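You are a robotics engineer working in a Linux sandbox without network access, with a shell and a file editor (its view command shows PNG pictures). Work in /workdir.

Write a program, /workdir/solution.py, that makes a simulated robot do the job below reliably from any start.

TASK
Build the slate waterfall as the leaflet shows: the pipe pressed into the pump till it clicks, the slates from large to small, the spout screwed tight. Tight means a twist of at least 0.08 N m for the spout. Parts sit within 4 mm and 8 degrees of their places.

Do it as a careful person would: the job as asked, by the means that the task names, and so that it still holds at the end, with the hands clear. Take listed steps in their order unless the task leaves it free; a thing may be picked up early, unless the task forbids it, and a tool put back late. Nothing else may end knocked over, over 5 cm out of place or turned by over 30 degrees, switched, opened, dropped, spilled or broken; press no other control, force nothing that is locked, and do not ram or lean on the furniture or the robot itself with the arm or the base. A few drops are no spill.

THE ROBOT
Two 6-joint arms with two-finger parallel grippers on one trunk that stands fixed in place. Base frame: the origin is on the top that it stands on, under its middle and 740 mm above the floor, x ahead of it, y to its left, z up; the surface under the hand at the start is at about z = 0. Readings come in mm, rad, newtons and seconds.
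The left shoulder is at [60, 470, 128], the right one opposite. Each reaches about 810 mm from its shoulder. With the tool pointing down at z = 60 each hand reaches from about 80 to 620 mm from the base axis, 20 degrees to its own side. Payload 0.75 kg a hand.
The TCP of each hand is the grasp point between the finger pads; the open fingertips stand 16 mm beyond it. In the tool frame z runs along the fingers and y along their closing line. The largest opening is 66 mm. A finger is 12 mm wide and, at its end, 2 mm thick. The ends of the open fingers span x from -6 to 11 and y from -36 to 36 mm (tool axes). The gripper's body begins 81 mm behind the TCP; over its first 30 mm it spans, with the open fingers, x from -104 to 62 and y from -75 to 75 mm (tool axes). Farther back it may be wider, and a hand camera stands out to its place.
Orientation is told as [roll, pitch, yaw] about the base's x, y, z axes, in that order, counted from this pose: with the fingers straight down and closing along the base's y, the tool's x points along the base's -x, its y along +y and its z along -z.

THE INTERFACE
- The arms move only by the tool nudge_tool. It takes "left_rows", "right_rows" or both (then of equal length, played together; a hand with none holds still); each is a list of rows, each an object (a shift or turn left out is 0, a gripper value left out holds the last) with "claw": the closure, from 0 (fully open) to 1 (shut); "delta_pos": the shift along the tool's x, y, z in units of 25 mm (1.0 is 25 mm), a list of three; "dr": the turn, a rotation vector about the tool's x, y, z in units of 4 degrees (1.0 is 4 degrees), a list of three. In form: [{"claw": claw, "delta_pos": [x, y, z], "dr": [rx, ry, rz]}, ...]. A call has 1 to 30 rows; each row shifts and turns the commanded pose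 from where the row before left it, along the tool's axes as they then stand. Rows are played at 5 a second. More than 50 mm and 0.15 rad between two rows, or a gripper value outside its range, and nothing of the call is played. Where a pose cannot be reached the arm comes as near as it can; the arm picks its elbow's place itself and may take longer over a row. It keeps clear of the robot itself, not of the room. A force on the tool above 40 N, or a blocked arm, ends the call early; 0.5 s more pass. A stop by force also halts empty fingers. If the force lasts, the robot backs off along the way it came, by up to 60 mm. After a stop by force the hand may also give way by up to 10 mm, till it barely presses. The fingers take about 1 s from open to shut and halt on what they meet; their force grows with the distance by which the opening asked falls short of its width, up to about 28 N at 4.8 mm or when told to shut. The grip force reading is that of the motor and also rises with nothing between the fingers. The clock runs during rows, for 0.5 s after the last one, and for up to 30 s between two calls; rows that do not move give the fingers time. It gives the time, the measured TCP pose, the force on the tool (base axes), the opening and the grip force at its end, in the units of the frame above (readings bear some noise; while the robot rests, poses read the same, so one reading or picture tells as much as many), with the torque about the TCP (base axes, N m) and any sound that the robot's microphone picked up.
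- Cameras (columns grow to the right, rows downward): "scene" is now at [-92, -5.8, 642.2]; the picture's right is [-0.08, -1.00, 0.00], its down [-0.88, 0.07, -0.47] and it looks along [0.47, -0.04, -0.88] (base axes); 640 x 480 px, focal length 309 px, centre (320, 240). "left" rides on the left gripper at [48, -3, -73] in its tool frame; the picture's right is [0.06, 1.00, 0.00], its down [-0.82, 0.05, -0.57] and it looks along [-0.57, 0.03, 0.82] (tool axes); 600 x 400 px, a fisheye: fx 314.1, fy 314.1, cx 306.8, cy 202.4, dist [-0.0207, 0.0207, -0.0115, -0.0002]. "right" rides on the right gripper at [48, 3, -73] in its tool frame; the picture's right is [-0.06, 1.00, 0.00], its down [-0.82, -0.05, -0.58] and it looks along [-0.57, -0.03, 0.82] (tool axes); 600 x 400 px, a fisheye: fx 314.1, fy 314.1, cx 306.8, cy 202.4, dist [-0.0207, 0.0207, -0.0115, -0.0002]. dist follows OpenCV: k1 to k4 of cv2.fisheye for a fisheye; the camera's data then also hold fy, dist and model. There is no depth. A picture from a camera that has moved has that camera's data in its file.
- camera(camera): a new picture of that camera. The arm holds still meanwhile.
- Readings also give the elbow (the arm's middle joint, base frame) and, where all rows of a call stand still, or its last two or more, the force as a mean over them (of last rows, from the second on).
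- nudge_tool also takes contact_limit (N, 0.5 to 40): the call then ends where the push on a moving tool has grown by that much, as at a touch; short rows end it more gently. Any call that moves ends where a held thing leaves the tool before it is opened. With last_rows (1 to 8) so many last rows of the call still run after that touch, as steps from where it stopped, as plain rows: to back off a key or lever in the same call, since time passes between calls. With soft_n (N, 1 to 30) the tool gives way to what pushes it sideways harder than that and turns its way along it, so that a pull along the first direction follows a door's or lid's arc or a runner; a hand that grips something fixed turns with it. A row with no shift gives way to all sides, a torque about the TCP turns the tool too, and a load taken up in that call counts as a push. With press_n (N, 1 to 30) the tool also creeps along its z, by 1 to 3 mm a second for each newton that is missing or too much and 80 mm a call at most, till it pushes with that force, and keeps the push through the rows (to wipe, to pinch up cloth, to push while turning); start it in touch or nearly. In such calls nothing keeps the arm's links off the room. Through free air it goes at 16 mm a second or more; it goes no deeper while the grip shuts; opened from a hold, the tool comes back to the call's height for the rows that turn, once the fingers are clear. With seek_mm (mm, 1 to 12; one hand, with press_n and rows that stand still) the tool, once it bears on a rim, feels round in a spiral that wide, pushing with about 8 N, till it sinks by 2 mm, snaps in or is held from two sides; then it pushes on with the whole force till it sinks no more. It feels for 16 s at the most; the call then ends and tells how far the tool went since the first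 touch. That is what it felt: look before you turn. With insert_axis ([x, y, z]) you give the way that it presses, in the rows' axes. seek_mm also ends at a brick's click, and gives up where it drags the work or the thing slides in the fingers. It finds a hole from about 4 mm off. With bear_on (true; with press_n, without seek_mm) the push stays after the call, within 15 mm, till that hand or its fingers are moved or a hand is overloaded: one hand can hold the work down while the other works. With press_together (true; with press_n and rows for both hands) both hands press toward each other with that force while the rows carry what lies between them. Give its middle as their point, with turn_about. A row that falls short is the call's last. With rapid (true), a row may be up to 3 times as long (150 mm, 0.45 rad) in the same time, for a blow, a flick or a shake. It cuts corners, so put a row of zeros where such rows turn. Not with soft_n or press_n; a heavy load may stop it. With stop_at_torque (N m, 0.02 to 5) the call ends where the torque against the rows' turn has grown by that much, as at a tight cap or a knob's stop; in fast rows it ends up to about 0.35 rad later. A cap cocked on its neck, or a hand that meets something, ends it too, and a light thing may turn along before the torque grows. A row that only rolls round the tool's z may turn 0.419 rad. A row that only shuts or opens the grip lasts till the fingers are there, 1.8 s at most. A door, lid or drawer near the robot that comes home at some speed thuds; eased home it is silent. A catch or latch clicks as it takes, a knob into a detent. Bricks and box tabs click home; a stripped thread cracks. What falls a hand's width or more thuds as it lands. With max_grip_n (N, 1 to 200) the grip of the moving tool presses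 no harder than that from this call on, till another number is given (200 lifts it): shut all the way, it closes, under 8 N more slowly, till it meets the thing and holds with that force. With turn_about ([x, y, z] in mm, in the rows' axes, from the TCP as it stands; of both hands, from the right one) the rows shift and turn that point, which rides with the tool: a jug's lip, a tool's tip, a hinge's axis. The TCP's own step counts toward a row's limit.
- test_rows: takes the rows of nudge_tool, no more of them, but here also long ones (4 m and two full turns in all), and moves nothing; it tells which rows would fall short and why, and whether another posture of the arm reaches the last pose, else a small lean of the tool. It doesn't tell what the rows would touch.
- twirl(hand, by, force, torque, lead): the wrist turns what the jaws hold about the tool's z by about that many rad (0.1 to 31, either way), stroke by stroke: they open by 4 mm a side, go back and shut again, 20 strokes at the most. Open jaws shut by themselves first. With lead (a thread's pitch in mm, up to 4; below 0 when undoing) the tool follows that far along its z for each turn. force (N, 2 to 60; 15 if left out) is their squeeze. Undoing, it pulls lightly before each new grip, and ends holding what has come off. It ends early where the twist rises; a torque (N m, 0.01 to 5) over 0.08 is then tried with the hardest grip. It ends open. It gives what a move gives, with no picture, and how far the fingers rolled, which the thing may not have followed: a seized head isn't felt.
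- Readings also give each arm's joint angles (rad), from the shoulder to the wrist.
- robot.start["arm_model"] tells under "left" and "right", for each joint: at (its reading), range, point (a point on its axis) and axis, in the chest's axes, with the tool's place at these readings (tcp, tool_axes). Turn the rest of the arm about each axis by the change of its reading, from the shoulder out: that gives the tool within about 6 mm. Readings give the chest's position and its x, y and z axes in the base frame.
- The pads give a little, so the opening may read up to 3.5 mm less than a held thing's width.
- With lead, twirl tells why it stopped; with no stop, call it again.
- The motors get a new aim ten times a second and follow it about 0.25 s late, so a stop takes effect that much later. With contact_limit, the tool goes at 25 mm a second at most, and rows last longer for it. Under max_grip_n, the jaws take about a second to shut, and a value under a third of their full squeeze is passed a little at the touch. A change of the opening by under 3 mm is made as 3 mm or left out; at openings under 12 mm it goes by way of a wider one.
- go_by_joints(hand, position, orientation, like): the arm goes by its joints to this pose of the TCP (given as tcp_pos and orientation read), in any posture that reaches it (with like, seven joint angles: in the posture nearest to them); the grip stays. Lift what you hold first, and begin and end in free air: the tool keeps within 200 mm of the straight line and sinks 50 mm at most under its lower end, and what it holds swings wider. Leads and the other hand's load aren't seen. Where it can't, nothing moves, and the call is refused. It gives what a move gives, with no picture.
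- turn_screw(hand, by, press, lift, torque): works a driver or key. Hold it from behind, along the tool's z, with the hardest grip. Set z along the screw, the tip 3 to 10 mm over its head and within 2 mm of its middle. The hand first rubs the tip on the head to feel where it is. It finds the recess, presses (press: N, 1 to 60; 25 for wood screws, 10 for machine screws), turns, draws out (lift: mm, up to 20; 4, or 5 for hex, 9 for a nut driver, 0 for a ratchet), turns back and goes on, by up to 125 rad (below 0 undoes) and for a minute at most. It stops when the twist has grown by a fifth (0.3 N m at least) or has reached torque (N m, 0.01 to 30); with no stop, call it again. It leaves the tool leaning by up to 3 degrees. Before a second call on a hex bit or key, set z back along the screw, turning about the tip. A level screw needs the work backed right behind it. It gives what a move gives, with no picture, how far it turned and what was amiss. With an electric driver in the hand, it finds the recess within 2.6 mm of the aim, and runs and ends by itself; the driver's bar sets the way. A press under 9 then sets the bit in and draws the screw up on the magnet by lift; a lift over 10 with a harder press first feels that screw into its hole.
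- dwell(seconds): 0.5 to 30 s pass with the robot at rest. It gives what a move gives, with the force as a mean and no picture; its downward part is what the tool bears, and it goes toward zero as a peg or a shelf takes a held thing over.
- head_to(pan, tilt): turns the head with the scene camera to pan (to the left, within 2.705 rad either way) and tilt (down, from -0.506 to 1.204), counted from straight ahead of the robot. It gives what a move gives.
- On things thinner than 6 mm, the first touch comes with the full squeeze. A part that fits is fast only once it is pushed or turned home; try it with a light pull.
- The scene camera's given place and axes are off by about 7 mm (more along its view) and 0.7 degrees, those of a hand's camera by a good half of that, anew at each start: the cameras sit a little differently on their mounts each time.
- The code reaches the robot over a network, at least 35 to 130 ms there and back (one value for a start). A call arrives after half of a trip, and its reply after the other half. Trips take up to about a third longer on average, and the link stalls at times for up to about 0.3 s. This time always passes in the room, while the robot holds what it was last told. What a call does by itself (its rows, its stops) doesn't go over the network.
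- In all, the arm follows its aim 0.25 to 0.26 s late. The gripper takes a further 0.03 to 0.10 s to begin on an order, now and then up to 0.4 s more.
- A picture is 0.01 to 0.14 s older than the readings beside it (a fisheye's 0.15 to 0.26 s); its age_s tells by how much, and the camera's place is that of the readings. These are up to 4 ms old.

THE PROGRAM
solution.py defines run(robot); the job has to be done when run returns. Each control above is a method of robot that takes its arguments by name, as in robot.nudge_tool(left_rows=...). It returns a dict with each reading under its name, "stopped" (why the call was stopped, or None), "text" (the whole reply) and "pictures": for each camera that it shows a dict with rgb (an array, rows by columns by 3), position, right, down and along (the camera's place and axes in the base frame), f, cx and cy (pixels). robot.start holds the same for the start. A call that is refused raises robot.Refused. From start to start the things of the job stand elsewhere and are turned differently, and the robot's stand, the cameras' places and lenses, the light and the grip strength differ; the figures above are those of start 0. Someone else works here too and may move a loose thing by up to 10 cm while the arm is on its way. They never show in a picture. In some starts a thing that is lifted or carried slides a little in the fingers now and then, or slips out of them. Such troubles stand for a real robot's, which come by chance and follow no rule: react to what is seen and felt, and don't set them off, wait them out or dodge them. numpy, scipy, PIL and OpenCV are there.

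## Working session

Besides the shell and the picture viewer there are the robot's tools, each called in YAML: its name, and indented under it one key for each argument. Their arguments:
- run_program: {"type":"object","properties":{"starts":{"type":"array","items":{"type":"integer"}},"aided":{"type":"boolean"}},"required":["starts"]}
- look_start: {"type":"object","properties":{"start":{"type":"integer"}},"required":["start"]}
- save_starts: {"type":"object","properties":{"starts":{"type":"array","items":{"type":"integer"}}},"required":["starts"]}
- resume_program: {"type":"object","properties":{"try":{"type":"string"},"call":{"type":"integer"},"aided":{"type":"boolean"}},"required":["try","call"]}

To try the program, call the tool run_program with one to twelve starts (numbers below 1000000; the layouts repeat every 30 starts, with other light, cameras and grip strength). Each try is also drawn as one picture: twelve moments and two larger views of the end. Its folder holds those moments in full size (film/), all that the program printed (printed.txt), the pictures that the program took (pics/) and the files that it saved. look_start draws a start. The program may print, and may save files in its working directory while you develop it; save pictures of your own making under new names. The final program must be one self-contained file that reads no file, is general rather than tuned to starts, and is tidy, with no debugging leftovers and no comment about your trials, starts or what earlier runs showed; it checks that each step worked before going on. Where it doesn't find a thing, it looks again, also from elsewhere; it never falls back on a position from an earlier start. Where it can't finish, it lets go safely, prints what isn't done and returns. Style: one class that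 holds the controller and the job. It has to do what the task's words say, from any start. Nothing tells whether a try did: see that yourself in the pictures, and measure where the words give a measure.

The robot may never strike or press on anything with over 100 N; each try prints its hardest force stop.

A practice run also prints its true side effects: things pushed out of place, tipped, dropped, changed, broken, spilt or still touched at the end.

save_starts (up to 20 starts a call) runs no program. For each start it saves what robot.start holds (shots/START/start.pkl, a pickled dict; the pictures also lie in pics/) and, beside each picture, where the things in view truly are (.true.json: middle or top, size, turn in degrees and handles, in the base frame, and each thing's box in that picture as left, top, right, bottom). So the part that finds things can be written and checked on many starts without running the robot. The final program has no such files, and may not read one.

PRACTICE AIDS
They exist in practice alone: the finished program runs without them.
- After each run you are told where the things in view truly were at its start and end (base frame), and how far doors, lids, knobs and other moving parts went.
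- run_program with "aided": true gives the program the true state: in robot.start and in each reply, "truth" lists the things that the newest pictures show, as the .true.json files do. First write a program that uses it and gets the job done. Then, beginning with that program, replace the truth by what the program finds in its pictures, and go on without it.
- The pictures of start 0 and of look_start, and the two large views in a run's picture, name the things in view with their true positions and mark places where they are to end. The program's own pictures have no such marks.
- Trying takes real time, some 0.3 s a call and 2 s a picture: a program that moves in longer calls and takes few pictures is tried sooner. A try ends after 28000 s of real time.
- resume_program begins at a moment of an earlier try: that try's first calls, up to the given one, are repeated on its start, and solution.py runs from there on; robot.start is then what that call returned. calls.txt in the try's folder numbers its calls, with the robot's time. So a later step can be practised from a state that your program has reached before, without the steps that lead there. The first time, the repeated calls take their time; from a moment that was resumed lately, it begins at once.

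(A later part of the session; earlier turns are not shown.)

```bash
cd /workdir; W=170 ./st 076_start325 076_start327 076_start326 | cut -c1-260
```

```text
## 076_start325 Abort('too many recoveries') rec 9 tests 140 END t=4048 cpu=190 pics=421 mem=475 
 213 TROUBLE in pick the fingers didn't get the jacket
 388 REPLY  None ['heard: snap']
 409 confirm -> False left deck (439.4 338.2 0.0 y89.3 t0.0) 0.95 #245
 424 TROUBLE in pick the deck isn't where it was
 435 confirm -> False left deck (413.6 358.7 0.0 y90.8 t0.0) 1.99 #252
 463 REPLY  stopped in row 7 (left hand): the held thing left the tool []
 463 TROUBLE in pick the left arm was stopped: stopped in row 7 (left hand): the held thing left the tool
 618 confirm -> False right cup (354.1 -640.7 0.0 y0.0 t0.0) 0.69 #333
 936 insert -> False rel (0.9 0.2 89.5 y0.0 t0.2)
1214 REPLY  stopped in row 7 (left hand): the held thing left the tool []
1214 TROUBLE in pick the left arm was stopped: stopped in row 7 (left hand): the held thing left the tool
1414 REPLY  stopped in row 1 (right hand): the held thing left the tool []
1414 TROUBLE in lower the right arm was stopped: stopped in row 1 (right hand): the held thing left the tool
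1438 confirm -> False left small slate (172.1 70.8 0.0 y9.0 t0.0) 0.56 #999
1444 confirm -> False left small slate (553.0 278.2 0.0 y96.0 t0.0) 0.52 #1000
1460 confirm -> False right small slate (396.9 -61.3 0.0 y120.9 t0.0) 0.49 #1001
1464 confirm -> False right small slate (536.1 -55.8 0.0 y91.0 t0.0) 0.54 #1002
1481 confirm -> False left small slate (536.4 26.4 0.0 y87.4 t0.0) 0.50 #1003
1499 confirm -> False right small slate (538.2 -11.4 0.0 y90.2 t0.0) 0.46 #1004
1524 confirm -> False left small slate (558.6 259.3 -0.0 y87.0 t0.0) 0.57 #1005
1528 confirm -> False left small slate (552.1 278.5 0.0 y85.0 t0.0) 0.51 #1006
1544 confirm -> False left small slate (285.0 476.5 0.0 y22.0 t0.0) 0.52 #1007 true pipe holder [272.0, 479.0, 15.0] y-81
1551 confirm -> False left small slate (284.5 484.8 0.0 y81.8 t0.0) 0.47 #1008 true pipe holder [272.0, 479.0, 15.0] y-81
1603 confirm -> False right small slate (539.5 -49.7 0.0 y89.7 t0.0) 0.50 #1009
1620 confirm -> False left small slate (546.9 23.2 0.0 y71.7 t0.0) 0.47 #1010
1701 confirm -> False right small slate (308.3 -43.0 0.0 y83.5 t0.0) 0.57 #1011
1708 confirm -> False right small slate (545.8 -595.7 0.0 y-8.0 t0.0) 0.55 #1012
1714 confirm -> False right small slate (543.1 -74.9 0.0 y86.1 t0.0) 0.55 #1013
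1730 confirm -> False left small slate (543.2 57.4 0.0 y90.3 t0.0) 0.54 #1014
1734 confirm -> False left small slate (544.4 138.0 0.0 y90.7 t0.0) 0.53 #1015
1738 confirm -> False left small slate (558.5 300.2 0.0 y1.0 t0.0) 0.53 #1016
1742 confirm -> False left small slate (543.2 99.0 0.0 y88.3 t0.0) 0.52 #1017
1759 confirm -> False right small slate (403.6 -53.2 0.0 y113.7 t0.0) 0.51 #1018
1774 confirm -> False left small slate (548.2 167.6 0.0 y89.0 t0.0) 0.51 #1019
1786 confirm -> False right small slate (106.5 -390.7 0.0 y138.4 t0.0) 0.51 #1020
1802 confirm -> False right small slate (131.8 -413.9 0.0 y127.4 t0.0) 0.49 #1021
1811 confirm -> False right small slate (545.0 -35.9 0.0 y90.2 t0.0) 0.49 #1022
1818 confirm -> False right small slate (146.3 -443.6 0.0 y90.5 t0.0) 0.49 #1023
1833 confirm -> False left small slate (150.1 508.5 0.0 y1.1 t0.0) 0.48 #1024
1837 confirm -> False left small slate (130.6 515.0 0.0 y133.7 t0.0) 0.48 #1025
1847 confirm -> False right small slate (263.5 -585.1 -0.0 y5.4 t0.0) 0.47 #1026 true cottage [250.0, -585.0, 26.0] y-90
1861 confirm -> False right small slate (79.6 -372.5 0.0 y-4.0 t0.0) 0.47 #1027
1874 confirm -> False right small slate (576.4 -588.1 0.0 y1.1 t0.0) 0.47 #1028
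1880 confirm -> False right small slate (541.3 -2.0 0.0 y84.9 t0.0) 0.47 #1029
1884 confirm -> False right small slate (550.8 -99.7 0.0 y146.8 t0.0) 0.47 #1030
1899 confirm -> False left small slate (542.7 255.6 0.0 y74.6 t0.0) 0.46 #1031
1903 confirm -> False left small slate (553.5 74.9 0.0 y160.3 t0.0) 0.45 #1032
1903 TROUBLE in fetch no small slate was found
1936 confirm -> False left small slate (639.2 344.6 0.0 y26.3 t0.0) 0.59 #1033
1951 confirm -> False left small slate (284.2 483.5 0.0 y115.4 t0.0) 0.51 #1034 true pipe holder [272.0, 479.0, 15.0] y-81
1994 confirm -> False right small slate (308.7 -40.4 0.0 y83.6 t0.0) 0.46 #1035
2007 confirm -> False right small slate (541.9 -29.8 0.0 y88.6 t0.0) 0.50 #1036
2024 confirm -> False left small slate (543.1 30.3 0.0 y91.4 t0.0) 0.50 #1037
2042 confirm -> False right small slate (541.5 -51.2 0.0 y88.8 t0.0) 0.47 #1038
2065 confirm -> False left small slate (546.2 262.1 0.0 y89.6 t0.0) 0.51 #1039
2080 confirm -> False right small slate (545.4 -78.1 0.0 y91.9 t0.0) 0.46 #1040
2138 confirm -> False right small slate (366.2 -56.2 0.0 y21.2 t0.0) 0.57 #1041
2153 confirm -> False left small slate (545.7 222.8 0.0 y90.8 t0.0) 0.57 #1042
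2166 confirm -> False right small slate (546.3 -595.7 0.0 y-7.9 t0.0) 0.56 #1043
2172 confirm -> False right small slate (544.1 -25.3 0.0 y90.0 t0.0) 0.56 #1044
2176 confirm -> False right small slate (402.1 -61.4 0.0 y90.5 t0.0) 0.56 #1045
2184 confirm -> False right small slate (101.9 -537.9 0.0 y43.9 t0.0) 0.55 #1046
2191 confirm -> False right small slate (518.5 -598.2 -0.0 y44.8 t0.0) 0.54 #1047
2195 confirm -> False right small slate (663.8 -588.3 0.0 y178.8 t0.0) 0.54 #1048
2201 confirm -> False right small slate (233.6 -584.5 0.0 y175.3 t0.0) 0.54 #1049 true cottage [250.0, -585.0, 26.0] y-90
2212 confirm -> False right small slate (78.3 -547.8 0.0 y1.0 t0.0) 0.54 #1050
2233 confirm -> False right small slate (83.3 -381.4 0.0 y-2.5 t0.0) 0.53 #1051
2252 confirm -> False left small slate (125.2 398.2 0.0 y42.0 t0.0) 0.53 #1052
2255 confirm -> False left small slate (157.8 410.6 0.0 y45.1 t0.0) 0.53 #1053
2270 confirm -> False right small slate (148.3 -479.5 0.0 y87.7 t0.0) 0.53 #1054
2293 confirm -> False left small slate (161.8 446.4 -0.0 y72.3 t0.0) 0.52 #1055
2312 confirm -> False left small slate (69.9 558.1 0.0 y0.7 t0.0) 0.51 #1056
2324 confirm -> False right small slate (235.4 -660.6 0.0 y82.8 t0.0) 0.51 #1057
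2335 confirm -> False left small slate (677.6 295.1 0.0 y0.7 t0.0) 0.50 #1058
2340 confirm -> False left small slate (337.6 374.3 0.0 y93.8 t0.0) 0.50 #1059
2344 confirm -> False left small slate (416.3 440.0 0.0 y1.5 t0.0) 0.50 #1060
2350 confirm -> False left small slate (103.5 541.9 0.0 y133.8 t0.0) 0.50 #1061
2358 confirm -> False left small slate (582.3 294.4 0.0 y1.9 t0.0) 0.50 #1062
2365 confirm -> False left small slate (546.3 132.0 0.0 y90.4 t0.0) 0.49 #1063
2377 confirm -> False right small slate (260.3 -483.0 0.0 y86.0 t0.0) 0.49 #1064 true cottage roof [250.0, -490.0, 16.0] y-90
2382 confirm -> False right small slate (576.2 -588.2 0.0 y0.0 t0.0) 0.49 #1065
2391 confirm -> False right small slate (545.3 -78.3 0.0 y88.2 t0.0) 0.49 #1066
2408 confirm -> False left small slate (558.2 44.1 0.0 y163.2 t0.0) 0.49 #1067
2413 confirm -> False left small slate (548.5 286.3 0.0 y92.8 t0.0) 0.49 #1068
2423 confirm -> False left small slate (140.3 452.6 0.0 y91.1 t0.0) 0.49 #1069
2433 confirm -> False left small slate (547.6 5.8 0.0 y90.8 t0.0) 0.49 #1070
2453 confirm -> False right small slate (146.2 -443.6 0.0 y89.6 t0.0) 0.49 #1071
2470 confirm -> False left small slate (130.9 428.9 0.0 y47.4 t0.0) 0.49 #1072
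2479 confirm -> False right small slate (536.0 -640.3 0.0 y88.6 t0.0) 0.48 #1073
2489 confirm -> False left small slate (101.5 389.6 0.0 y-0.0 t0.0) 0.48 #1074
2503 confirm -> False right small slate (129.8 -511.7 0.0 y44.3 t0.0) 0.48 #1075
2510 confirm -> False right small slate (101.8 -394.9 0.0 y137.5 t0.0) 0.48 #1076
2518 confirm -> False right small slate (291.4 -73.3 0.0 y58.9 t0.0) 0.48 #1077
2524 confirm -> False right small slate (288.8 -600.7 0.0 y146.6 t0.0) 0.48 #1078
2534 confirm -> False left small slate (377.6 385.1 0.0 y100.3 t0.0) 0.47 #1079
2537 confirm -> False left small slate (383.3 362.5 0.0 y2.0 t0.0) 0.47 #1080
2545 confirm -> False left small slate (151.1 475.1 0.0 y2.9 t0.0) 0.47 #1081
2553 confirm -> False left small slate (546.5 195.7 0.0 y88.7 t0.0) 0.47 #1082
2557 confirm -> False left small slate (408.6 279.1 0.0 y-8.8 t0.0) 0.47 #1083
2571 confirm -> False right small slate (562.3 -54.1 0.0 y47.4 t0.0) 0.47 #1084
2586 confirm -> False left small slate (37.5 551.9 0.0 y-0.2 t0.0) 0.46 #1085
2596 confirm -> False left small slate (626.7 295.2 0.0 y160.5 t0.0) 0.45 #1086
2596 TROUBLE in fetch no small slate was found
2634 confirm -> False left small slate (285.2 475.8 0.0 y0.9 t0.0) 0.48 #1087 true pipe holder [272.0, 479.0, 15.0] y-81
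2641 confirm -> False left small slate (283.7 480.7 0.0 y84.1 t0.0) 0.46 #1088 true pipe holder [272.0, 479.0, 15.0] y-81
2684 confirm -> False right small slate (409.9 -42.5 0.0 y111.2 t0.0) 0.52 #1089
2688 confirm -> False right small slate (315.4 -44.2 0.0 y86.0 t0.0) 0.48 #1090
2706 confirm -> False right small slate (541.7 -52.3 0.0 y86.9 t0.0) 0.51 #1091
2735 confirm -> False left small slate (546.5 262.0 0.0 y88.8 t0.0) 0.49 #1092
2784 confirm -> False left small slate (359.4 362.0 0.0 y-0.0 t0.0) 0.56 #1093
2788 confirm -> False left small slate (255.7 62.8 0.0 y87.5 t0.0) 0.56 #1094
2800 confirm -> False right small slate (259.6 -593.3 0.0 y88.5 t0.0) 0.56 #1095 true cottage [250.0, -585.0, 26.0] y-90
2811 confirm -> False left small slate (590.3 325.2 0.0 y64.8 t0.0) 0.56 #1096
2830 confirm -> False right small slate (128.6 -409.6 0.0 y132.6 t0.0) 0.55 #1097
2842 confirm -> False right small slate (303.3 -660.3 0.0 y0.8 t0.0) 0.55 #1098
2855 confirm -> False right small slate (84.7 -381.5 0.0 y-3.1 t0.0) 0.55 #1099
2874 confirm -> False left small slate (335.4 468.2 0.0 y88.6 t0.0) 0.54 #1100
2893 confirm -> False right small slate (36.9 -385.2 0.0 y0.9 t0.0) 0.53 #1101
2904 confirm -> False right small slate (545.9 -35.3 0.0 y88.4 t0.0) 0.53 #1102
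2920 confirm -> False left small slate (547.8 123.0 0.0 y89.5 t0.0) 0.53 #1103
2933 confirm -> False right small slate (586.3 -616.8 0.0 y84.9 t0.0) 0.52 #1104
2943 confirm -> False left small slate (336.2 423.1 0.0 y92.3 t0.0) 0.52 #1105
2948 confirm -> False left small slate (544.9 98.4 0.0 y88.8 t0.0) 0.51 #1106
2959 confirm -> False left small slate (130.7 515.0 0.0 y133.4 t0.0) 0.51 #1107
2970 confirm -> False left small slate (693.9 308.8 0.0 y70.4 t0.0) 0.51 #1108
2975 confirm -> False left small slate (405.9 358.9 0.0 y91.6 t0.0) 0.51 #1109
2986 confirm -> False right small slate (30.5 -553.8 0.0 y134.4 t0.0) 0.50 #1110
2999 confirm -> False left small slate (286.7 279.9 0.0 y118.9 t0.0) 0.50 #1111
3012 confirm -> False right small slate (368.7 -54.8 0.0 y113.8 t0.0) 0.49 #1112
3020 confirm -> False right small slate (211.6 -624.2 0.0 y11.6 t0.0) 0.49 #1113
3031 confirm -> False left small slate (606.9 300.4 0.0 y133.9 t0.0) 0.49 #1114
3046 confirm -> False right small slate (545.9 -63.6 0.0 y91.7 t0.0) 0.48 #1115
3052 confirm -> False right small slate (536.7 -620.2 0.0 y84.3 t0.0) 0.48 #1116
3065 confirm -> False left small slate (614.2 322.3 0.0 y82.5 t0.0) 0.48 #1117
3070 confirm -> False left small slate (559.0 73.6 0.0 y146.1 t0.0) 0.48 #1118
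3073 confirm -> False left small slate (518.2 12.8 0.0 y143.0 t0.0) 0.48 #1119
3081 confirm -> False left small slate (106.1 389.6 0.0 y1.0 t0.0) 0.47 #1120
3097 confirm -> False right small slate (149.1 -454.1 0.0 y91.1 t0.0) 0.47 #1121
3100 confirm -> False right small slate (148.2 -490.3 0.0 y88.7 t0.0) 0.47 #1122
3116 confirm -> False left small slate (79.4 390.9 0.0 y1.7 t0.0) 0.47 #1123
3123 confirm -> False left small slate (218.4 470.1 0.0 y9.4 t0.0) 0.46 #1124
3133 confirm -> False left small slate (140.5 453.8 0.0 y89.2 t0.0) 0.46 #1125
3146 confirm -> False right small slate (541.3 -87.1 -0.0 y86.1 t0.0) 0.46 #1126
3159 confirm -> False left small slate (130.3 429.1 0.0 y46.2 t0.0) 0.46 #1127
3169 confirm -> False left small slate (546.8 195.6 0.0 y88.9 t0.0) 0.45 #1128
3182 confirm -> False right small slate (78.7 -546.4 0.0 y179.4 t0.0) 0.45 #1129
3195 confirm -> False left small slate (100.3 543.9 0.0 y136.4 t0.0) 0.45 #1130
3207 confirm -> False left small slate (549.4 270.3 0.0 y91.6 t0.0) 0.45 #1131
3207 TROUBLE in fetch no small slate was found
3244 confirm -> False left small slate (284.9 473.9 0.0 y84.9 t0.0) 0.55 #1132 true pipe holder [272.0, 479.0, 15.0] y-81
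3251 confirm -> False left small slate (282.4 483.0 0.0 y177.0 t0.0) 0.50 #1133 true pipe holder [272.0, 479.0, 15.0] y-81
3296 confirm -> False right small slate (307.0 -39.5 0.0 y83.4 t0.0) 0.46 #1134
3309 confirm -> False right small slate (545.2 -116.5 0.0 y90.2 t0.0) 0.48 #1135
3313 confirm -> False right small slate (545.7 -31.8 0.0 y88.3 t0.0) 0.47 #1136
3341 confirm -> False left small slate (547.0 201.8 0.0 y90.5 t0.0) 0.46 #1137
3390 confirm -> False left small slate (559.6 172.9 0.0 y2.4 t0.0) 0.57 #1138
3402 confirm -> False left small slate (77.2 551.7 0.0 y0.1 t0.0) 0.57 #1139
3420 confirm -> False right small slate (130.9 -508.7 0.0 y46.3 t0.0) 0.56 #1140
3437 confirm -> False left small slate (515.0 179.2 -0.0 y-10.7 t0.0) 0.56 #1141
3450 confirm -> False right small slate (665.3 -588.7 0.0 y0.9 t0.0) 0.56 #1142
3455 confirm -> False right small slate (261.2 -611.3 0.0 y135.2 t0.0) 0.56 #1143
3462 confirm -> False right small slate (545.4 -56.6 0.0 y86.4 t0.0) 0.56 #1144
3479 confirm -> False left small slate (529.2 67.6 0.0 y137.6 t0.0) 0.56 #1145
3494 confirm -> False right small slate (310.2 -65.2 0.0 y169.7 t0.0) 0.56 #1146
3508 confirm -> False left small slate (641.5 320.9 0.0 y-2.1 t0.0) 0.56 #1147
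3519 confirm -> False right small slate (241.2 -496.7 0.0 y-4.8 t0.0) 0.56 #1148 true cottage roof [250.0, -490.0, 16.0] y-90
3526 confirm -> False left small slate (126.5 691.2 0.0 y98.4 t0.0) 0.55 #1149
3535 confirm -> False right small slate (140.4 -487.1 0.0 y88.6 t0.0) 0.55 #1150
3546 confirm -> False right small slate (546.5 -595.5 0.0 y170.4 t0.0) 0.55 #1151
3558 confirm -> False left small slate (407.5 334.7 0.0 y99.6 t0.0) 0.55 #1152
3572 confirm -> False right small slate (102.0 -537.1 0.0 y41.9 t0.0) 0.55 #1153
3581 confirm -> False right small slate (580.9 -588.6 0.0 y2.4 t0.0) 0.55 #1154
3591 confirm -> False left small slate (162.0 446.5 0.0 y71.8 t0.0) 0.54 #1155
3599 confirm -> False left small slate (646.2 350.1 0.0 y29.8 t0.0) 0.54 #1156
3605 confirm -> False left small slate (544.2 25.1 0.0 y88.9 t0.0) 0.54 #1157
3610 confirm -> False left small slate (546.8 223.2 0.0 y89.6 t0.0) 0.54 #1158
3623 confirm -> False right small slate (608.1 -603.1 0.0 y82.8 t0.0) 0.54 #1159
3634 confirm -> False left small slate (138.9 492.5 0.0 y91.7 t0.0) 0.54 #1160
3638 confirm -> False left small slate (158.0 416.7 0.0 y45.6 t0.0) 0.54 #1161
3644 confirm -> False left small slate (29.7 688.6 0.0 y88.3 t0.0) 0.53 #1162
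3653 confirm -> False right small slate (274.3 -383.4 0.0 y76.1 t0.0) 0.53 #1163
3660 confirm -> False right small slate (83.1 -381.4 0.0 y178.8 t0.0) 0.53 #1164
3667 confirm -> False right small slate (290.6 -268.8 0.0 y60.2 t0.0) 0.52 #1165
< truncated lines 186-250 >
... -> False left spout (665.6 550.8 0.0 y0.0 t0.0) 0.53 #1093
1881 confirm -> False left spout (507.7 549.4 0.0 y0.0 t0.0) 0.52 #1094
1886 confirm -> False left spout (166.2 551.3 0.0 y0.0 t0.0) 0.50 #1095
1892 confirm -> False left spout (619.9 544.8 0.0 y0.0 t0.0) 0.47 #1096
1897 confirm -> False left spout (464.7 555.6 0.0 y0.0 t0.0) 0.47 #1097
1900 confirm -> False left spout (358.6 544.7 0.0 y0.0 t0.0) 0.46 #1098
1905 confirm -> False left spout (279.9 306.7 0.0 y0.0 t0.0) 0.46 #1099
1905 TROUBLE in fetch no spout was found
1931 confirm -> False right spout (67.8 -168.8 0.0 y0.0 t0.0) 0.64 #1100 true spout [74.0, -173.0, 11.0] y128
1938 confirm -> False right fallen spout (446.4 -630.2 0.0 y-139.2 t0.0) 0.53 #1101
1949 confirm -> False left spout (489.6 549.7 0.0 y0.0 t0.0) 0.50 #1102
1953 confirm -> False left spout (561.1 549.3 0.0 y0.0 t0.0) 0.46 #1103
1984 confirm -> False left spout (118.4 119.1 0.0 y0.0 t0.0) 0.49 #1104
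2022 confirm -> False left spout (503.5 547.2 0.0 y0.0 t0.0) 0.46 #1105
2114 confirm -> False right spout (438.1 -635.8 0.0 y0.0 t0.0) 0.57 #1106
2125 confirm -> False left spout (617.3 541.8 0.0 y0.0 t0.0) 0.56 #1107
2137 confirm -> False right spout (202.2 -127.6 0.0 y0.0 t0.0) 0.56 #1108
2145 confirm -> False right fallen spout (250.8 -662.1 0.0 y-130.8 t0.0) 0.56 #1109
2155 confirm -> False right spout (74.8 -174.2 0.0 y0.0 t0.0) 0.55 #1110 true spout [74.0, -173.0, 11.0] y128
2169 confirm -> False left spout (457.9 549.7 0.0 y0.0 t0.0) 0.54 #1111
2177 confirm -> False right spout (251.3 -659.8 0.0 y0.0 t0.0) 0.53 #1112
2187 confirm -> False left spout (537.0 549.4 0.0 y0.0 t0.0) 0.53 #1113
2192 confirm -> False left spout (166.5 551.5 0.0 y0.0 t0.0) 0.53 #1114
2202 confirm -> False right spout (691.4 -267.8 0.0 y0.0 t0.0) 0.52 #1115
2212 confirm -> False left spout (210.4 691.3 0.0 y0.0 t0.0) 0.52 #1116 true spade head [205.0, 695.0, 26.0] y-90
2222 confirm -> False right spout (689.4 -330.7 0.0 y0.0 t0.0) 0.52 #1117
2232 confirm -> False left spout (237.7 771.5 0.0 y0.0 t0.0) 0.51 #1118
2238 confirm -> False left spout (585.0 542.7 0.0 y0.0 t0.0) 0.51 #1119
2251 confirm -> False right fallen spout (465.6 -625.2 0.0 y-108.7 t0.0) 0.51 #1120
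2260 confirm -> False left spout (44.5 649.2 0.0 y0.0 t0.0) 0.50 #1121 true wiper head [55.0, 635.0, 23.0] y-90
2269 confirm -> False right fallen spout (484.0 -638.6 0.0 y-10.0 t0.0) 0.50 #1122
2274 confirm -> False right spout (690.2 -353.0 0.0 y0.0 t0.0) 0.50 #1123
2284 confirm -> False left spout (174.8 770.5 0.0 y0.0 t0.0) 0.50 #1124
2294 confirm -> False right spout (690.5 -299.7 0.0 y0.0 t0.0) 0.49 #1125
2299 confirm -> False right fallen spout (438.5 -598.7 0.0 y115.3 t0.0) 0.48 #1126
2303 confirm -> False right spout (467.2 -632.8 0.0 y0.0 t0.0) 0.48 #1127
2314 confirm -> False left spout (697.1 644.8 0.0 y0.0 t0.0) 0.48 #1128
2325 confirm -> False right spout (454.2 -654.3 0.0 y0.0 t0.0) 0.47 #1129
2337 confirm -> False left spout (508.9 186.0 0.0 y0.0 t0.0) 0.46 #1130
2344 confirm -> False left spout (159.9 628.4 0.0 y0.0 t0.0) 0.45 #1131 true tamper head [155.0, 635.0, 21.0] y-90
2344 TROUBLE in fetch no spout was found
2368 confirm -> False right spout (68.2 -168.8 0.0 y0.0 t0.0) 0.66 #1132 true spout [74.0, -173.0, 11.0] y128
2375 confirm -> False right fallen spout (446.3 -630.1 0.0 y-138.8 t0.0) 0.55 #1133
2387 confirm -> False left spout (548.8 542.2 0.0 y0.0 t0.0) 0.51 #1134
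2391 confirm -> False left spout (485.3 543.4 0.0 y0.0 t0.0) 0.50 #1135
2395 confirm -> False left spout (606.9 549.7 0.0 y0.0 t0.0) 0.47 #1136
2400 confirm -> False left spout (453.9 543.1 0.0 y0.0 t0.0) 0.46 #1137
2414 confirm -> False right spout (74.8 -174.9 0.0 y0.0 t0.0) 0.46 #1138 true spout [74.0, -173.0, 11.0] y128
2434 confirm -> False left spout (141.6 129.1 0.0 y0.0 t0.0) 0.49 #1139
2452 confirm -> False left spout (465.5 546.2 0.0 y0.0 t0.0) 0.46 #1140
2565 confirm -> False left spout (681.3 544.7 0.0 y0.0 t0.0) 0.57 #1141
2576 confirm -> False right fallen spout (462.3 -629.5 0.0 y-115.6 t0.0) 0.56 #1142
2583 confirm -> False right fallen spout (539.0 -254.5 0.0 y-55.6 t0.0) 0.56 #1143
2596 confirm -> False left spout (691.1 404.7 0.0 y0.0 t0.0) 0.56 #1144
2611 confirm -> False right fallen spout (184.1 -239.3 0.0 y153.6 t0.0) 0.56 #1145
2628 confirm -> False left spout (517.8 152.8 0.0 y0.0 t0.0) 0.54 #1146
2634 confirm -> False left spout (647.1 540.8 0.0 y0.0 t0.0) 0.54 #1147
2641 confirm -> False left spout (106.3 698.3 0.0 y0.0 t0.0) 0.54 #1148
2653 confirm -> False right spout (533.4 -247.7 0.0 y0.0 t0.0) 0.54 #1149
2666 confirm -> False left spout (436.2 546.4 0.0 y0.0 t0.0) 0.54 #1150
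2672 confirm -> False left spout (44.7 648.4 0.0 y0.0 t0.0) 0.54 #1151 true wiper head [55.0, 635.0, 23.0] y-90
2684 confirm -> False right spout (491.9 -207.1 0.0 y0.0 t0.0) 0.54 #1152
2696 confirm -> False left spout (681.5 569.1 0.0 y0.0 t0.0) 0.53 #1153
2703 confirm -> False left spout (511.5 132.4 0.0 y0.0 t0.0) 0.52 #1154
2711 confirm -> False left spout (333.1 543.0 0.0 y0.0 t0.0) 0.51 #1155
2716 confirm -> False left spout (244.5 260.7 0.0 y0.0 t0.0) 0.51 #1156 true pipe holder [247.0, 262.0, 15.0] y-103
2722 confirm -> False left spout (675.9 515.5 0.0 y0.0 t0.0) 0.50 #1157
2733 confirm -> False right spout (446.5 -584.9 0.0 y0.0 t0.0) 0.50 #1158
2742 confirm -> False left spout (166.5 551.8 0.0 y0.0 t0.0) 0.50 #1159
2748 confirm -> False left spout (244.4 232.3 0.0 y0.0 t0.0) 0.48 #1160
2752 confirm -> False left spout (225.4 249.4 0.0 y0.0 t0.0) 0.47 #1161
2755 confirm -> False left spout (305.0 283.1 0.0 y0.0 t0.0) 0.47 #1162
2760 confirm -> False left spout (509.0 541.0 0.0 y0.0 t0.0) 0.47 #1163
2767 confirm -> False left spout (3.0 705.1 0.0 y0.0 t0.0) 0.47 #1164 true brush head [5.0, 695.0, 20.0] y-90
2776 confirm -> False left spout (307.3 189.7 0.0 y0.0 t0.0) 0.47 #1165
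2782 confirm -> False left spout (370.8 544.9 0.0 y0.0 t0.0) 0.47 #1166
2790 confirm -> False right fallen spout (251.6 -674.1 0.0 y-60.1 t0.0) 0.46 #1167 true cottage [250.0, -685.0, 26.0] y-90
2793 confirm -> False right fallen spout (260.7 -672.8 0.0 y-170.9 t0.0) 0.50 #1168 true cottage [250.0, -685.0, 26.0] y-90
2804 confirm -> False left spout (566.8 554.9 0.0 y0.0 t0.0) 0.46 #1169
2809 confirm -> False left spout (412.8 208.6 0.0 y0.0 t0.0) 0.46 #1170
2825 confirm -> False right spout (-24.6 -263.7 0.0 y0.0 t0.0) 0.46 #1171
2831 confirm -> False right spout (501.1 -174.0 0.0 y0.0 t0.0) 0.46 #1172
2843 confirm -> False left spout (308.8 550.0 0.0 y0.0 t0.0) 0.46 #1173
2853 confirm -> False right fallen spout (451.7 -587.5 0.0 y-0.1 t0.0) 0.46 #1174
2858 confirm -> False right spout (693.1 -373.8 0.0 y0.0 t0.0) 0.45 #1175
2867 confirm -> False left spout (214.9 697.4 0.0 y0.0 t0.0) 0.45 #1176 true spade head [205.0, 695.0, 26.0] y-90
2867 TROUBLE in fetch no spout was found
2891 confirm -> False right spout (68.3 -169.5 0.0 y0.0 t0.0) 0.63 #1177 true spout [74.0, -173.0, 11.0] y128
2906 confirm -> False left spout (484.9 543.7 0.0 y0.0 t0.0) 0.52 #1178
2909 confirm -> False left spout (577.7 548.7 0.0 y0.0 t0.0) 0.51 #1179
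2943 confirm -> False left spout (75.3 -173.5 0.0 y0.0 t0.0) 1.50 #1181 true spout [74.0, -173.0, 11.0] y128
2953 confirm -> False left spout (548.4 543.6 0.0 y0.0 t0.0) 0.46 #1182
2974 confirm -> False right fallen spout (446.7 -630.4 -0.0 y-139.1 t0.0) 0.54 #1183
2984 confirm -> False left spout (489.6 549.4 0.0 y0.0 t0.0) 0.51 #1184
2987 confirm -> False left spout (454.1 544.0 0.0 y0.0 t0.0) 0.50 #1185
2992 confirm -> False left spout (590.6 548.7 0.0 y0.0 t0.0) 0.46 #1186
3136 confirm -> False right spout (439.2 -635.6 0.0 y0.0 t0.0) 0.57 #1187
3141 confirm -> False right fallen spout (479.5 -642.0 0.0 y-11.6 t0.0) 0.56 #1188
3150 confirm -> False left spout (280.7 550.3 0.0 y0.0 t0.0) 0.56 #1189
3160 confirm -> False right spout (690.4 -465.1 0.0 y0.0 t0.0) 0.56 #1190
3170 confirm -> False left spout (189.2 544.0 0.0 y0.0 t0.0) 0.56 #1191
3175 confirm -> False left spout (158.7 636.2 0.0 y0.0 t0.0) 0.55 #1192 true tamper head [155.0, 635.0, 21.0] y-90
3184 confirm -> False right spout (691.4 -309.3 0.0 y0.0 t0.0) 0.55 #1193
3190 confirm -> False right spout (238.5 -668.8 0.0 y0.0 t0.0) 0.54 #1194 true cottage [250.0, -685.0, 26.0] y-90
3200 confirm -> False left spout (549.1 543.2 0.0 y0.0 t0.0) 0.54 #1195
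3206 confirm -> False left spout (264.3 277.2 0.0 y0.0 t0.0) 0.54 #1196
3212 confirm -> False left spout (166.8 551.0 0.0 y0.0 t0.0) 0.54 #1197
3220 confirm -> False left spout (509.1 84.1 0.0 y0.0 t0.0) 0.54 #1198
3235 confirm -> False right spout (689.6 -246.3 0.0 y0.0 t0.0) 0.53 #1199
3245 confirm -> False left spout (181.1 768.6 0.0 y0.0 t0.0) 0.53 #1200
3249 confirm -> False left spout (220.8 550.6 0.0 y0.0 t0.0) 0.53 #1201
3254 confirm -> False left spout (105.2 698.9 0.0 y0.0 t0.0) 0.53 #1202 true rake head [105.0, 695.0, 22.0] y-90
3259 confirm -> False left spout (399.3 547.4 0.0 y0.0 t0.0) 0.53 #1203
3266 confirm -> False left spout (514.6 698.6 0.0 y0.0 t0.0) 0.53 #1204
3274 confirm -> False right spout (261.1 -670.6 0.0 y0.0 t0.0) 0.53 #1205 true cottage [250.0, -685.0, 26.0] y-90
3280 confirm -> False right spout (690.2 -398.1 0.0 y0.0 t0.0) 0.52 #1206
3289 confirm -> False left spout (154.7 656.0 0.0 y0.0 t0.0) 0.52 #1207
3299 confirm -> False right spout (690.6 -353.1 0.0 y0.0 t0.0) 0.52 #1208
3308 confirm -> False left spout (44.5 648.6 0.0 y0.0 t0.0) 0.51 #1209 true wiper head [55.0, 635.0, 23.0] y-90
3317 confirm -> False left spout (652.8 544.2 0.0 y0.0 t0.0) 0.51 #1210
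3329 confirm -> False right spout (691.7 -282.0 0.0 y0.0 t0.0) 0.49 #1211
3336 confirm -> False right fallen spout (249.2 -655.2 0.0 y78.1 t0.0) 0.49 #1212
3341 confirm -> False right spout (478.9 -643.3 0.0 y0.0 t0.0) 0.49 #1213
3352 confirm -> False right spout (25.4 -101.3 0.0 y0.0 t0.0) 0.48 #1214
3357 confirm -> False right spout (15.6 -146.6 0.0 y0.0 t0.0) 0.48 #1215
3370 confirm -> False left spout (358.5 544.6 0.0 y0.0 t0.0) 0.48 #1216
3382 confirm -> False right spout (692.9 -225.6 0.0 y0.0 t0.0) 0.48 #1217
3387 confirm -> False right fallen spout (502.1 -257.1 0.0 y35.7 t0.0) 0.47 #1218
3398 confirm -> False left spout (242.1 770.1 0.0 y0.0 t0.0) 0.47 #1219
3402 confirm -> False left spout (420.6 546.1 0.0 y0.0 t0.0) 0.45 #1220
3402 TROUBLE in fetch no spout was found
3428 confirm -> False right spout (68.1 -168.4 0.0 y0.0 t0.0) 0.64 #1221 true spout [74.0, -173.0, 11.0] y128
3436 confirm -> False right fallen spout (446.7 -630.1 0.0 y-139.2 t0.0) 0.57 #1222
3448 confirm -> False left spout (489.8 550.0 0.0 y0.0 t0.0) 0.54 #1223
3452 confirm -> False left spout (561.1 547.8 0.0 y0.0 t0.0) 0.51 #1224
3466 confirm -> False right spout (74.4 -174.2 0.0 y0.0 t0.0) 0.48 #1225 true spout [74.0, -173.0, 11.0] y128
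3482 confirm -> False left spout (458.3 549.8 0.0 y0.0 t0.0) 0.47 #1226
3486 confirm -> False left spout (589.8 548.4 0.0 y0.0 t0.0) 0.47 #1227
3515 confirm -> False left spout (144.4 92.7 0.0 y0.0 t0.0) 0.48 #1228
3532 confirm -> False left spout (158.7 636.0 0.0 y0.0 t0.0) 0.49 #1229 true tamper head [155.0, 635.0, 21.0] y-90
3538 confirm -> False left spout (465.4 542.1 0.0 y0.0 t0.0) 0.46 #1230
3651 confirm -> False right fallen spout (259.7 -672.7 0.0 y-174.4 t0.0) 0.56 #1231 true cottage [250.0, -685.0, 26.0] y-90
3663 confirm -> False left spout (531.4 555.3 0.0 y0.0 t0.0) 0.56 #1232
3669 confirm -> False left spout (213.1 699.5 0.0 y0.0 t0.0) 0.56 #1233 true spade head [205.0, 695.0, 26.0] y-90
3675 confirm -> False left spout (675.9 545.4 0.0 y0.0 t0.0) 0.55 #1234
3682 confirm -> False left spout (252.8 792.9 0.0 y0.0 t0.0) 0.55 #1235
3688 confirm -> False left spout (701.0 430.7 0.0 y0.0 t0.0) 0.55 #1236
3699 confirm -> False right fallen spout (471.9 -632.3 0.0 y-114.1 t0.0) 0.55 #1237
3715 confirm -> False left spout (-22.5 552.9 0.0 y0.0 t0.0) 0.55 #1238
3728 confirm -> False left spout (255.7 548.5 0.0 y0.0 t0.0) 0.55 #1239
3734 confirm -> False left spout (513.4 192.9 0.0 y0.0 t0.0) 0.55 #1240
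3738 confirm -> False left spout (695.5 307.9 0.0 y0.0 t0.0) 0.54 #1241
3742 confirm -> False left spout (497.1 542.0 0.0 y0.0 t0.0) 0.54 #1242
3753 confirm -> False right fallen spout (413.4 -602.4 0.0 y167.7 t0.0) 0.54 #1243 true lamp post [420.0, -615.0, 33.0] y-90
3763 confirm -> False left spout (44.4 648.5 0.0 y0.0 t0.0) 0.54 #1244 true wiper head [55.0, 635.0, 23.0] y-90
3767 confirm -> False left spout (166.6 551.5 0.0 y0.0 t0.0) 0.54 #1245
3776 confirm -> False right fallen spout (419.7 -627.5 0.0 y1.5 t0.0) 0.54 #1246 true lamp post [420.0, -615.0, 33.0] y-90
3786 confirm -> False left spout (694.0 401.8 0.0 y0.0 t0.0) 0.53 #1247
3794 confirm -> False left spout (58.4 67.7 0.0 y0.0 t0.0) 0.52 #1248
3803 confirm -> False left spout (614.9 554.0 0.0 y0.0 t0.0) 0.52 #1249
3807 confirm -> False left spout (696.6 651.1 0.0 y0.0 t0.0) 0.51 #1250
3814 confirm -> False left spout (65.6 646.9 0.0 y0.0 t0.0) 0.51 #1251 true wiper head [55.0, 635.0, 23.0] y-90
3822 confirm -> False left spout (697.0 330.9 0.0 y0.0 t0.0) 0.50 #1252
3829 confirm -> False left spout (-33.5 193.4 0.0 y0.0 t0.0) 0.50 #1253
3834 confirm -> False left spout (244.9 262.4 0.0 y0.0 t0.0) 0.49 #1254 true pipe holder [247.0, 262.0, 15.0] y-103
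3840 confirm -> False left spout (696.3 515.0 0.0 y0.0 t0.0) 0.48 #1255
3851 confirm -> False right spout (454.7 -652.4 0.0 y0.0 t0.0) 0.48 #1256
3864 confirm -> False left spout (56.5 129.1 0.0 y0.0 t0.0) 0.48 #1257
3884 confirm -> False right spout (64.1 -8.6 0.0 y0.0 t0.0) 0.48 #1258
3902 confirm -> False left spout (162.5 179.8 0.0 y0.0 t0.0) 0.48 #1259
3905 confirm -> False left spout (190.8 156.1 0.0 y0.0 t0.0) 0.48 #1260
3909 confirm -> False left spout (147.2 161.2 0.0 y0.0 t0.0) 0.48 #1261
3913 confirm -> False left spout (25.9 158.6 0.0 y0.0 t0.0) 0.48 #1262
3922 confirm -> False left spout (240.0 771.6 0.0 y0.0 t0.0) 0.48 #1263
3928 confirm -> False left spout (652.9 544.2 0.0 y0.0 t0.0) 0.47 #1264
3931 confirm -> False left spout (631.3 540.6 0.0 y0.0 t0.0) 0.46 #1265
3949 confirm -> False right spout (86.6 -2.0 0.0 y0.0 t0.0) 0.46 #1266
3969 confirm -> False left spout (92.4 42.0 0.0 y0.0 t0.0) 0.46 #1267
3982 confirm -> False right fallen spout (247.6 -655.4 0.0 y78.5 t0.0) 0.46 #1268
3989 confirm -> False right fallen spout (485.9 -647.7 0.0 y-23.9 t0.0) 0.46 #1269
3989 TROUBLE in fetch no spout was found
pump:184 jacket:276 pipe:347 deck:490 deck:541 cup:631 cup:722 largest:814 spacer:894 large:972 spacer:1044 middle:1131 spacer:1197 small:1266 small:1301 spacer:1364 smallest:1429 spout:1491 spout:1528 spout:1594 spout:1907 spout:2346 spout:2870 spout:3405 
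## 076_start326 The waterfall is built. rec 1 tests 64 END t=1839 cpu=60 pics=148 mem=363 
 444 REPLY  None ['heard: snap']
1778 review -> FAULT sits off its place
pump:173 jacket:253 pipe:327 deck:461 cup:544 cup:638 largest:711 spacer:789 large:867 spacer:944 middle:1013 spacer:1082 small:1150 spacer:1212 smallest:1288 spout:1350 
```

```bash
cd /workdir; W=150 ./st 076_start323 076_start324 076_start328 076_start329 076_start335 | cut -c1-170 | grep -v "^pump"; tail -12 runs/076_start326/log.txt | cut -c1-200
```

```text
## 076_start323 The waterfall is built. rec 2 tests 297 END t=2124 cpu=76 pics=182 mem=394 
 439 enter -> False after 0 steps: 
 439 insert -> False rel (-0.6 -0.7 23.2 y0.1 t0.1)
 492 REPLY  None ['heard: snap']
 577 ease_in -> True(303.8 83.8 45.9 y89.5 t0.1)
 698 confirm -> False right cup (287.5 -627.2 0.0 y0.0 t0.0) 0.63 #431
 938 put_down (75.0 -200.0 0.0 y90.0 t0.0)
1002 REPLY  stopped in row 8 (left hand): the held thing left the tool []
1002 TROUBLE in pick the left arm was stopped: stopped in row 8 (left hand): the held thing left the tool
1406 put_down (125.0 25.0 0.0 y135.0 t0.0)
1623 put_down (125.0 25.0 0.0 y45.0 t0.0)
## 076_start324 The waterfall is built. rec 2 tests 159 END t=1864 cpu=67 pics=155 mem=368 
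 373 REPLY  None ['heard: snap']
 462 ease_in -> True(303.1 85.8 46.0 y105.4 t0.1)
 848 confirm -> False right large slate (572.2 -299.2 0.0 y53.6 t0.0) 0.90 #542
 881 put_down (150.0 0.0 0.0 y90.0 t0.0)
1014 confirm -> False right spacer (444.4 -378.7 0.0 y0.0 t0.0) 0.83 #632
1112 TROUBLE in pick the middle slate isn't where it was
1122 confirm -> False right middle slate (445.5 -148.9 0.0 y60.2 t0.0) 1.90 #722
## 076_start328 The waterfall is built. rec 2 tests 86 END t=2022 cpu=79 pics=172 mem=408 
 370 REPLY  None ['heard: snap']
 609 confirm -> False right cup (421.9 -66.9 0.0 y0.0 t0.0) 0.66 #364
 740 put_down (200.0 -150.0 0.0 y135.0 t0.0)
 800 REPLY  stopped in row 7 (left hand): the held thing left the tool []
 800 TROUBLE in pick the left arm was stopped: stopped in row 7 (left hand): the held thing left the tool
1254 confirm -> False right spacer (336.4 -303.5 0.0 y0.0 t0.0) 0.91 #808
1340 confirm -> False right small slate (616.1 -200.9 0.0 y117.0 t0.0) 0.97 #890
1364 put_down (225.0 -75.0 0.0 y90.0 t0.0)
1486 confirm -> False left spacer (443.7 41.3 0.0 y0.0 t0.0) 0.70 #1027
## 076_start329 The waterfall is built. rec 1 tests 194 END t=1944 cpu=68 pics=152 mem=366 
 387 REPLY  None ['heard: snap']
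 502 ease_in -> True(201.0 34.8 45.0 y172.8 t0.6)
 790 put_down (425.0 75.0 0.0 y90.0 t0.0)
## 076_start335 The waterfall is built. rec 3 tests 256 END t=1944 cpu=73 pics=170 mem=383 
 346 REPLY  None ['heard: snap']
 432 ease_in -> True(317.0 134.6 44.9 y95.0 t0.4)
 610 TROUBLE in pick the cup isn't where it was
 618 confirm -> False right cup (199.8 -311.2 0.0 y0.0 t0.0) 1.90 #388
1085 confirm -> False left spacer (502.7 644.2 0.0 y0.0 t0.0) 0.54 #752
1088 confirm -> False left spacer (594.6 646.5 0.0 y0.0 t0.0) 0.54 #753
1187 TROUBLE in pick the right arm can't reach its goal
1223 put_down (150.0 0.0 0.0 y45.0 t0.0)
1446 put_down (150.0 0.0 0.0 y45.0 t0.0)
1798 steps 171:-1.1,-1.2,-1.0|-2 171:-0.5,0.0,-0.8|-2 171:-0.3,-0.0,-0.7|-3 171:-0.8,-0.5,-0.5|-2
1802 turn_back -> 
1817 measure -> deck seen True #1001 sup 0.93 rel (0.7 -0.5 45.4 y-179.9 t0.2)
1817 measure -> smallest slate seen True #1011 sup 0.73 rel (1.2 0.4 162.0 y-98.4 t0.9)
1817 measure -> spout seen True #1026 sup 0.87 rel (0.2 -0.2 175.1 y-30.0 t0.3)
1817 inspect -> right basin (319.6 -13.2 -0.0 y89.5 t0.0) true waterfall basin [305.0, -10.0, 28.0] y-90
1829 measure -> deck seen True #1034 sup 0.95 rel (0.7 -0.8 45.5 y-179.9 t0.4)
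1829 measure -> smallest slate seen True #1045 sup 0.67 rel (0.8 0.0 162.6 y-94.1 t1.2)
1829 measure -> spout seen True #1058 sup 0.88 rel (-0.1 -0.4 175.4 y-30.0 t0.1)
1829 inspect -> right basin (319.4 -13.2 0.0 y89.5 t0.0) true waterfall basin [305.0, -10.0, 28.0] y-90
1829 review -> None
1829 recover 
```

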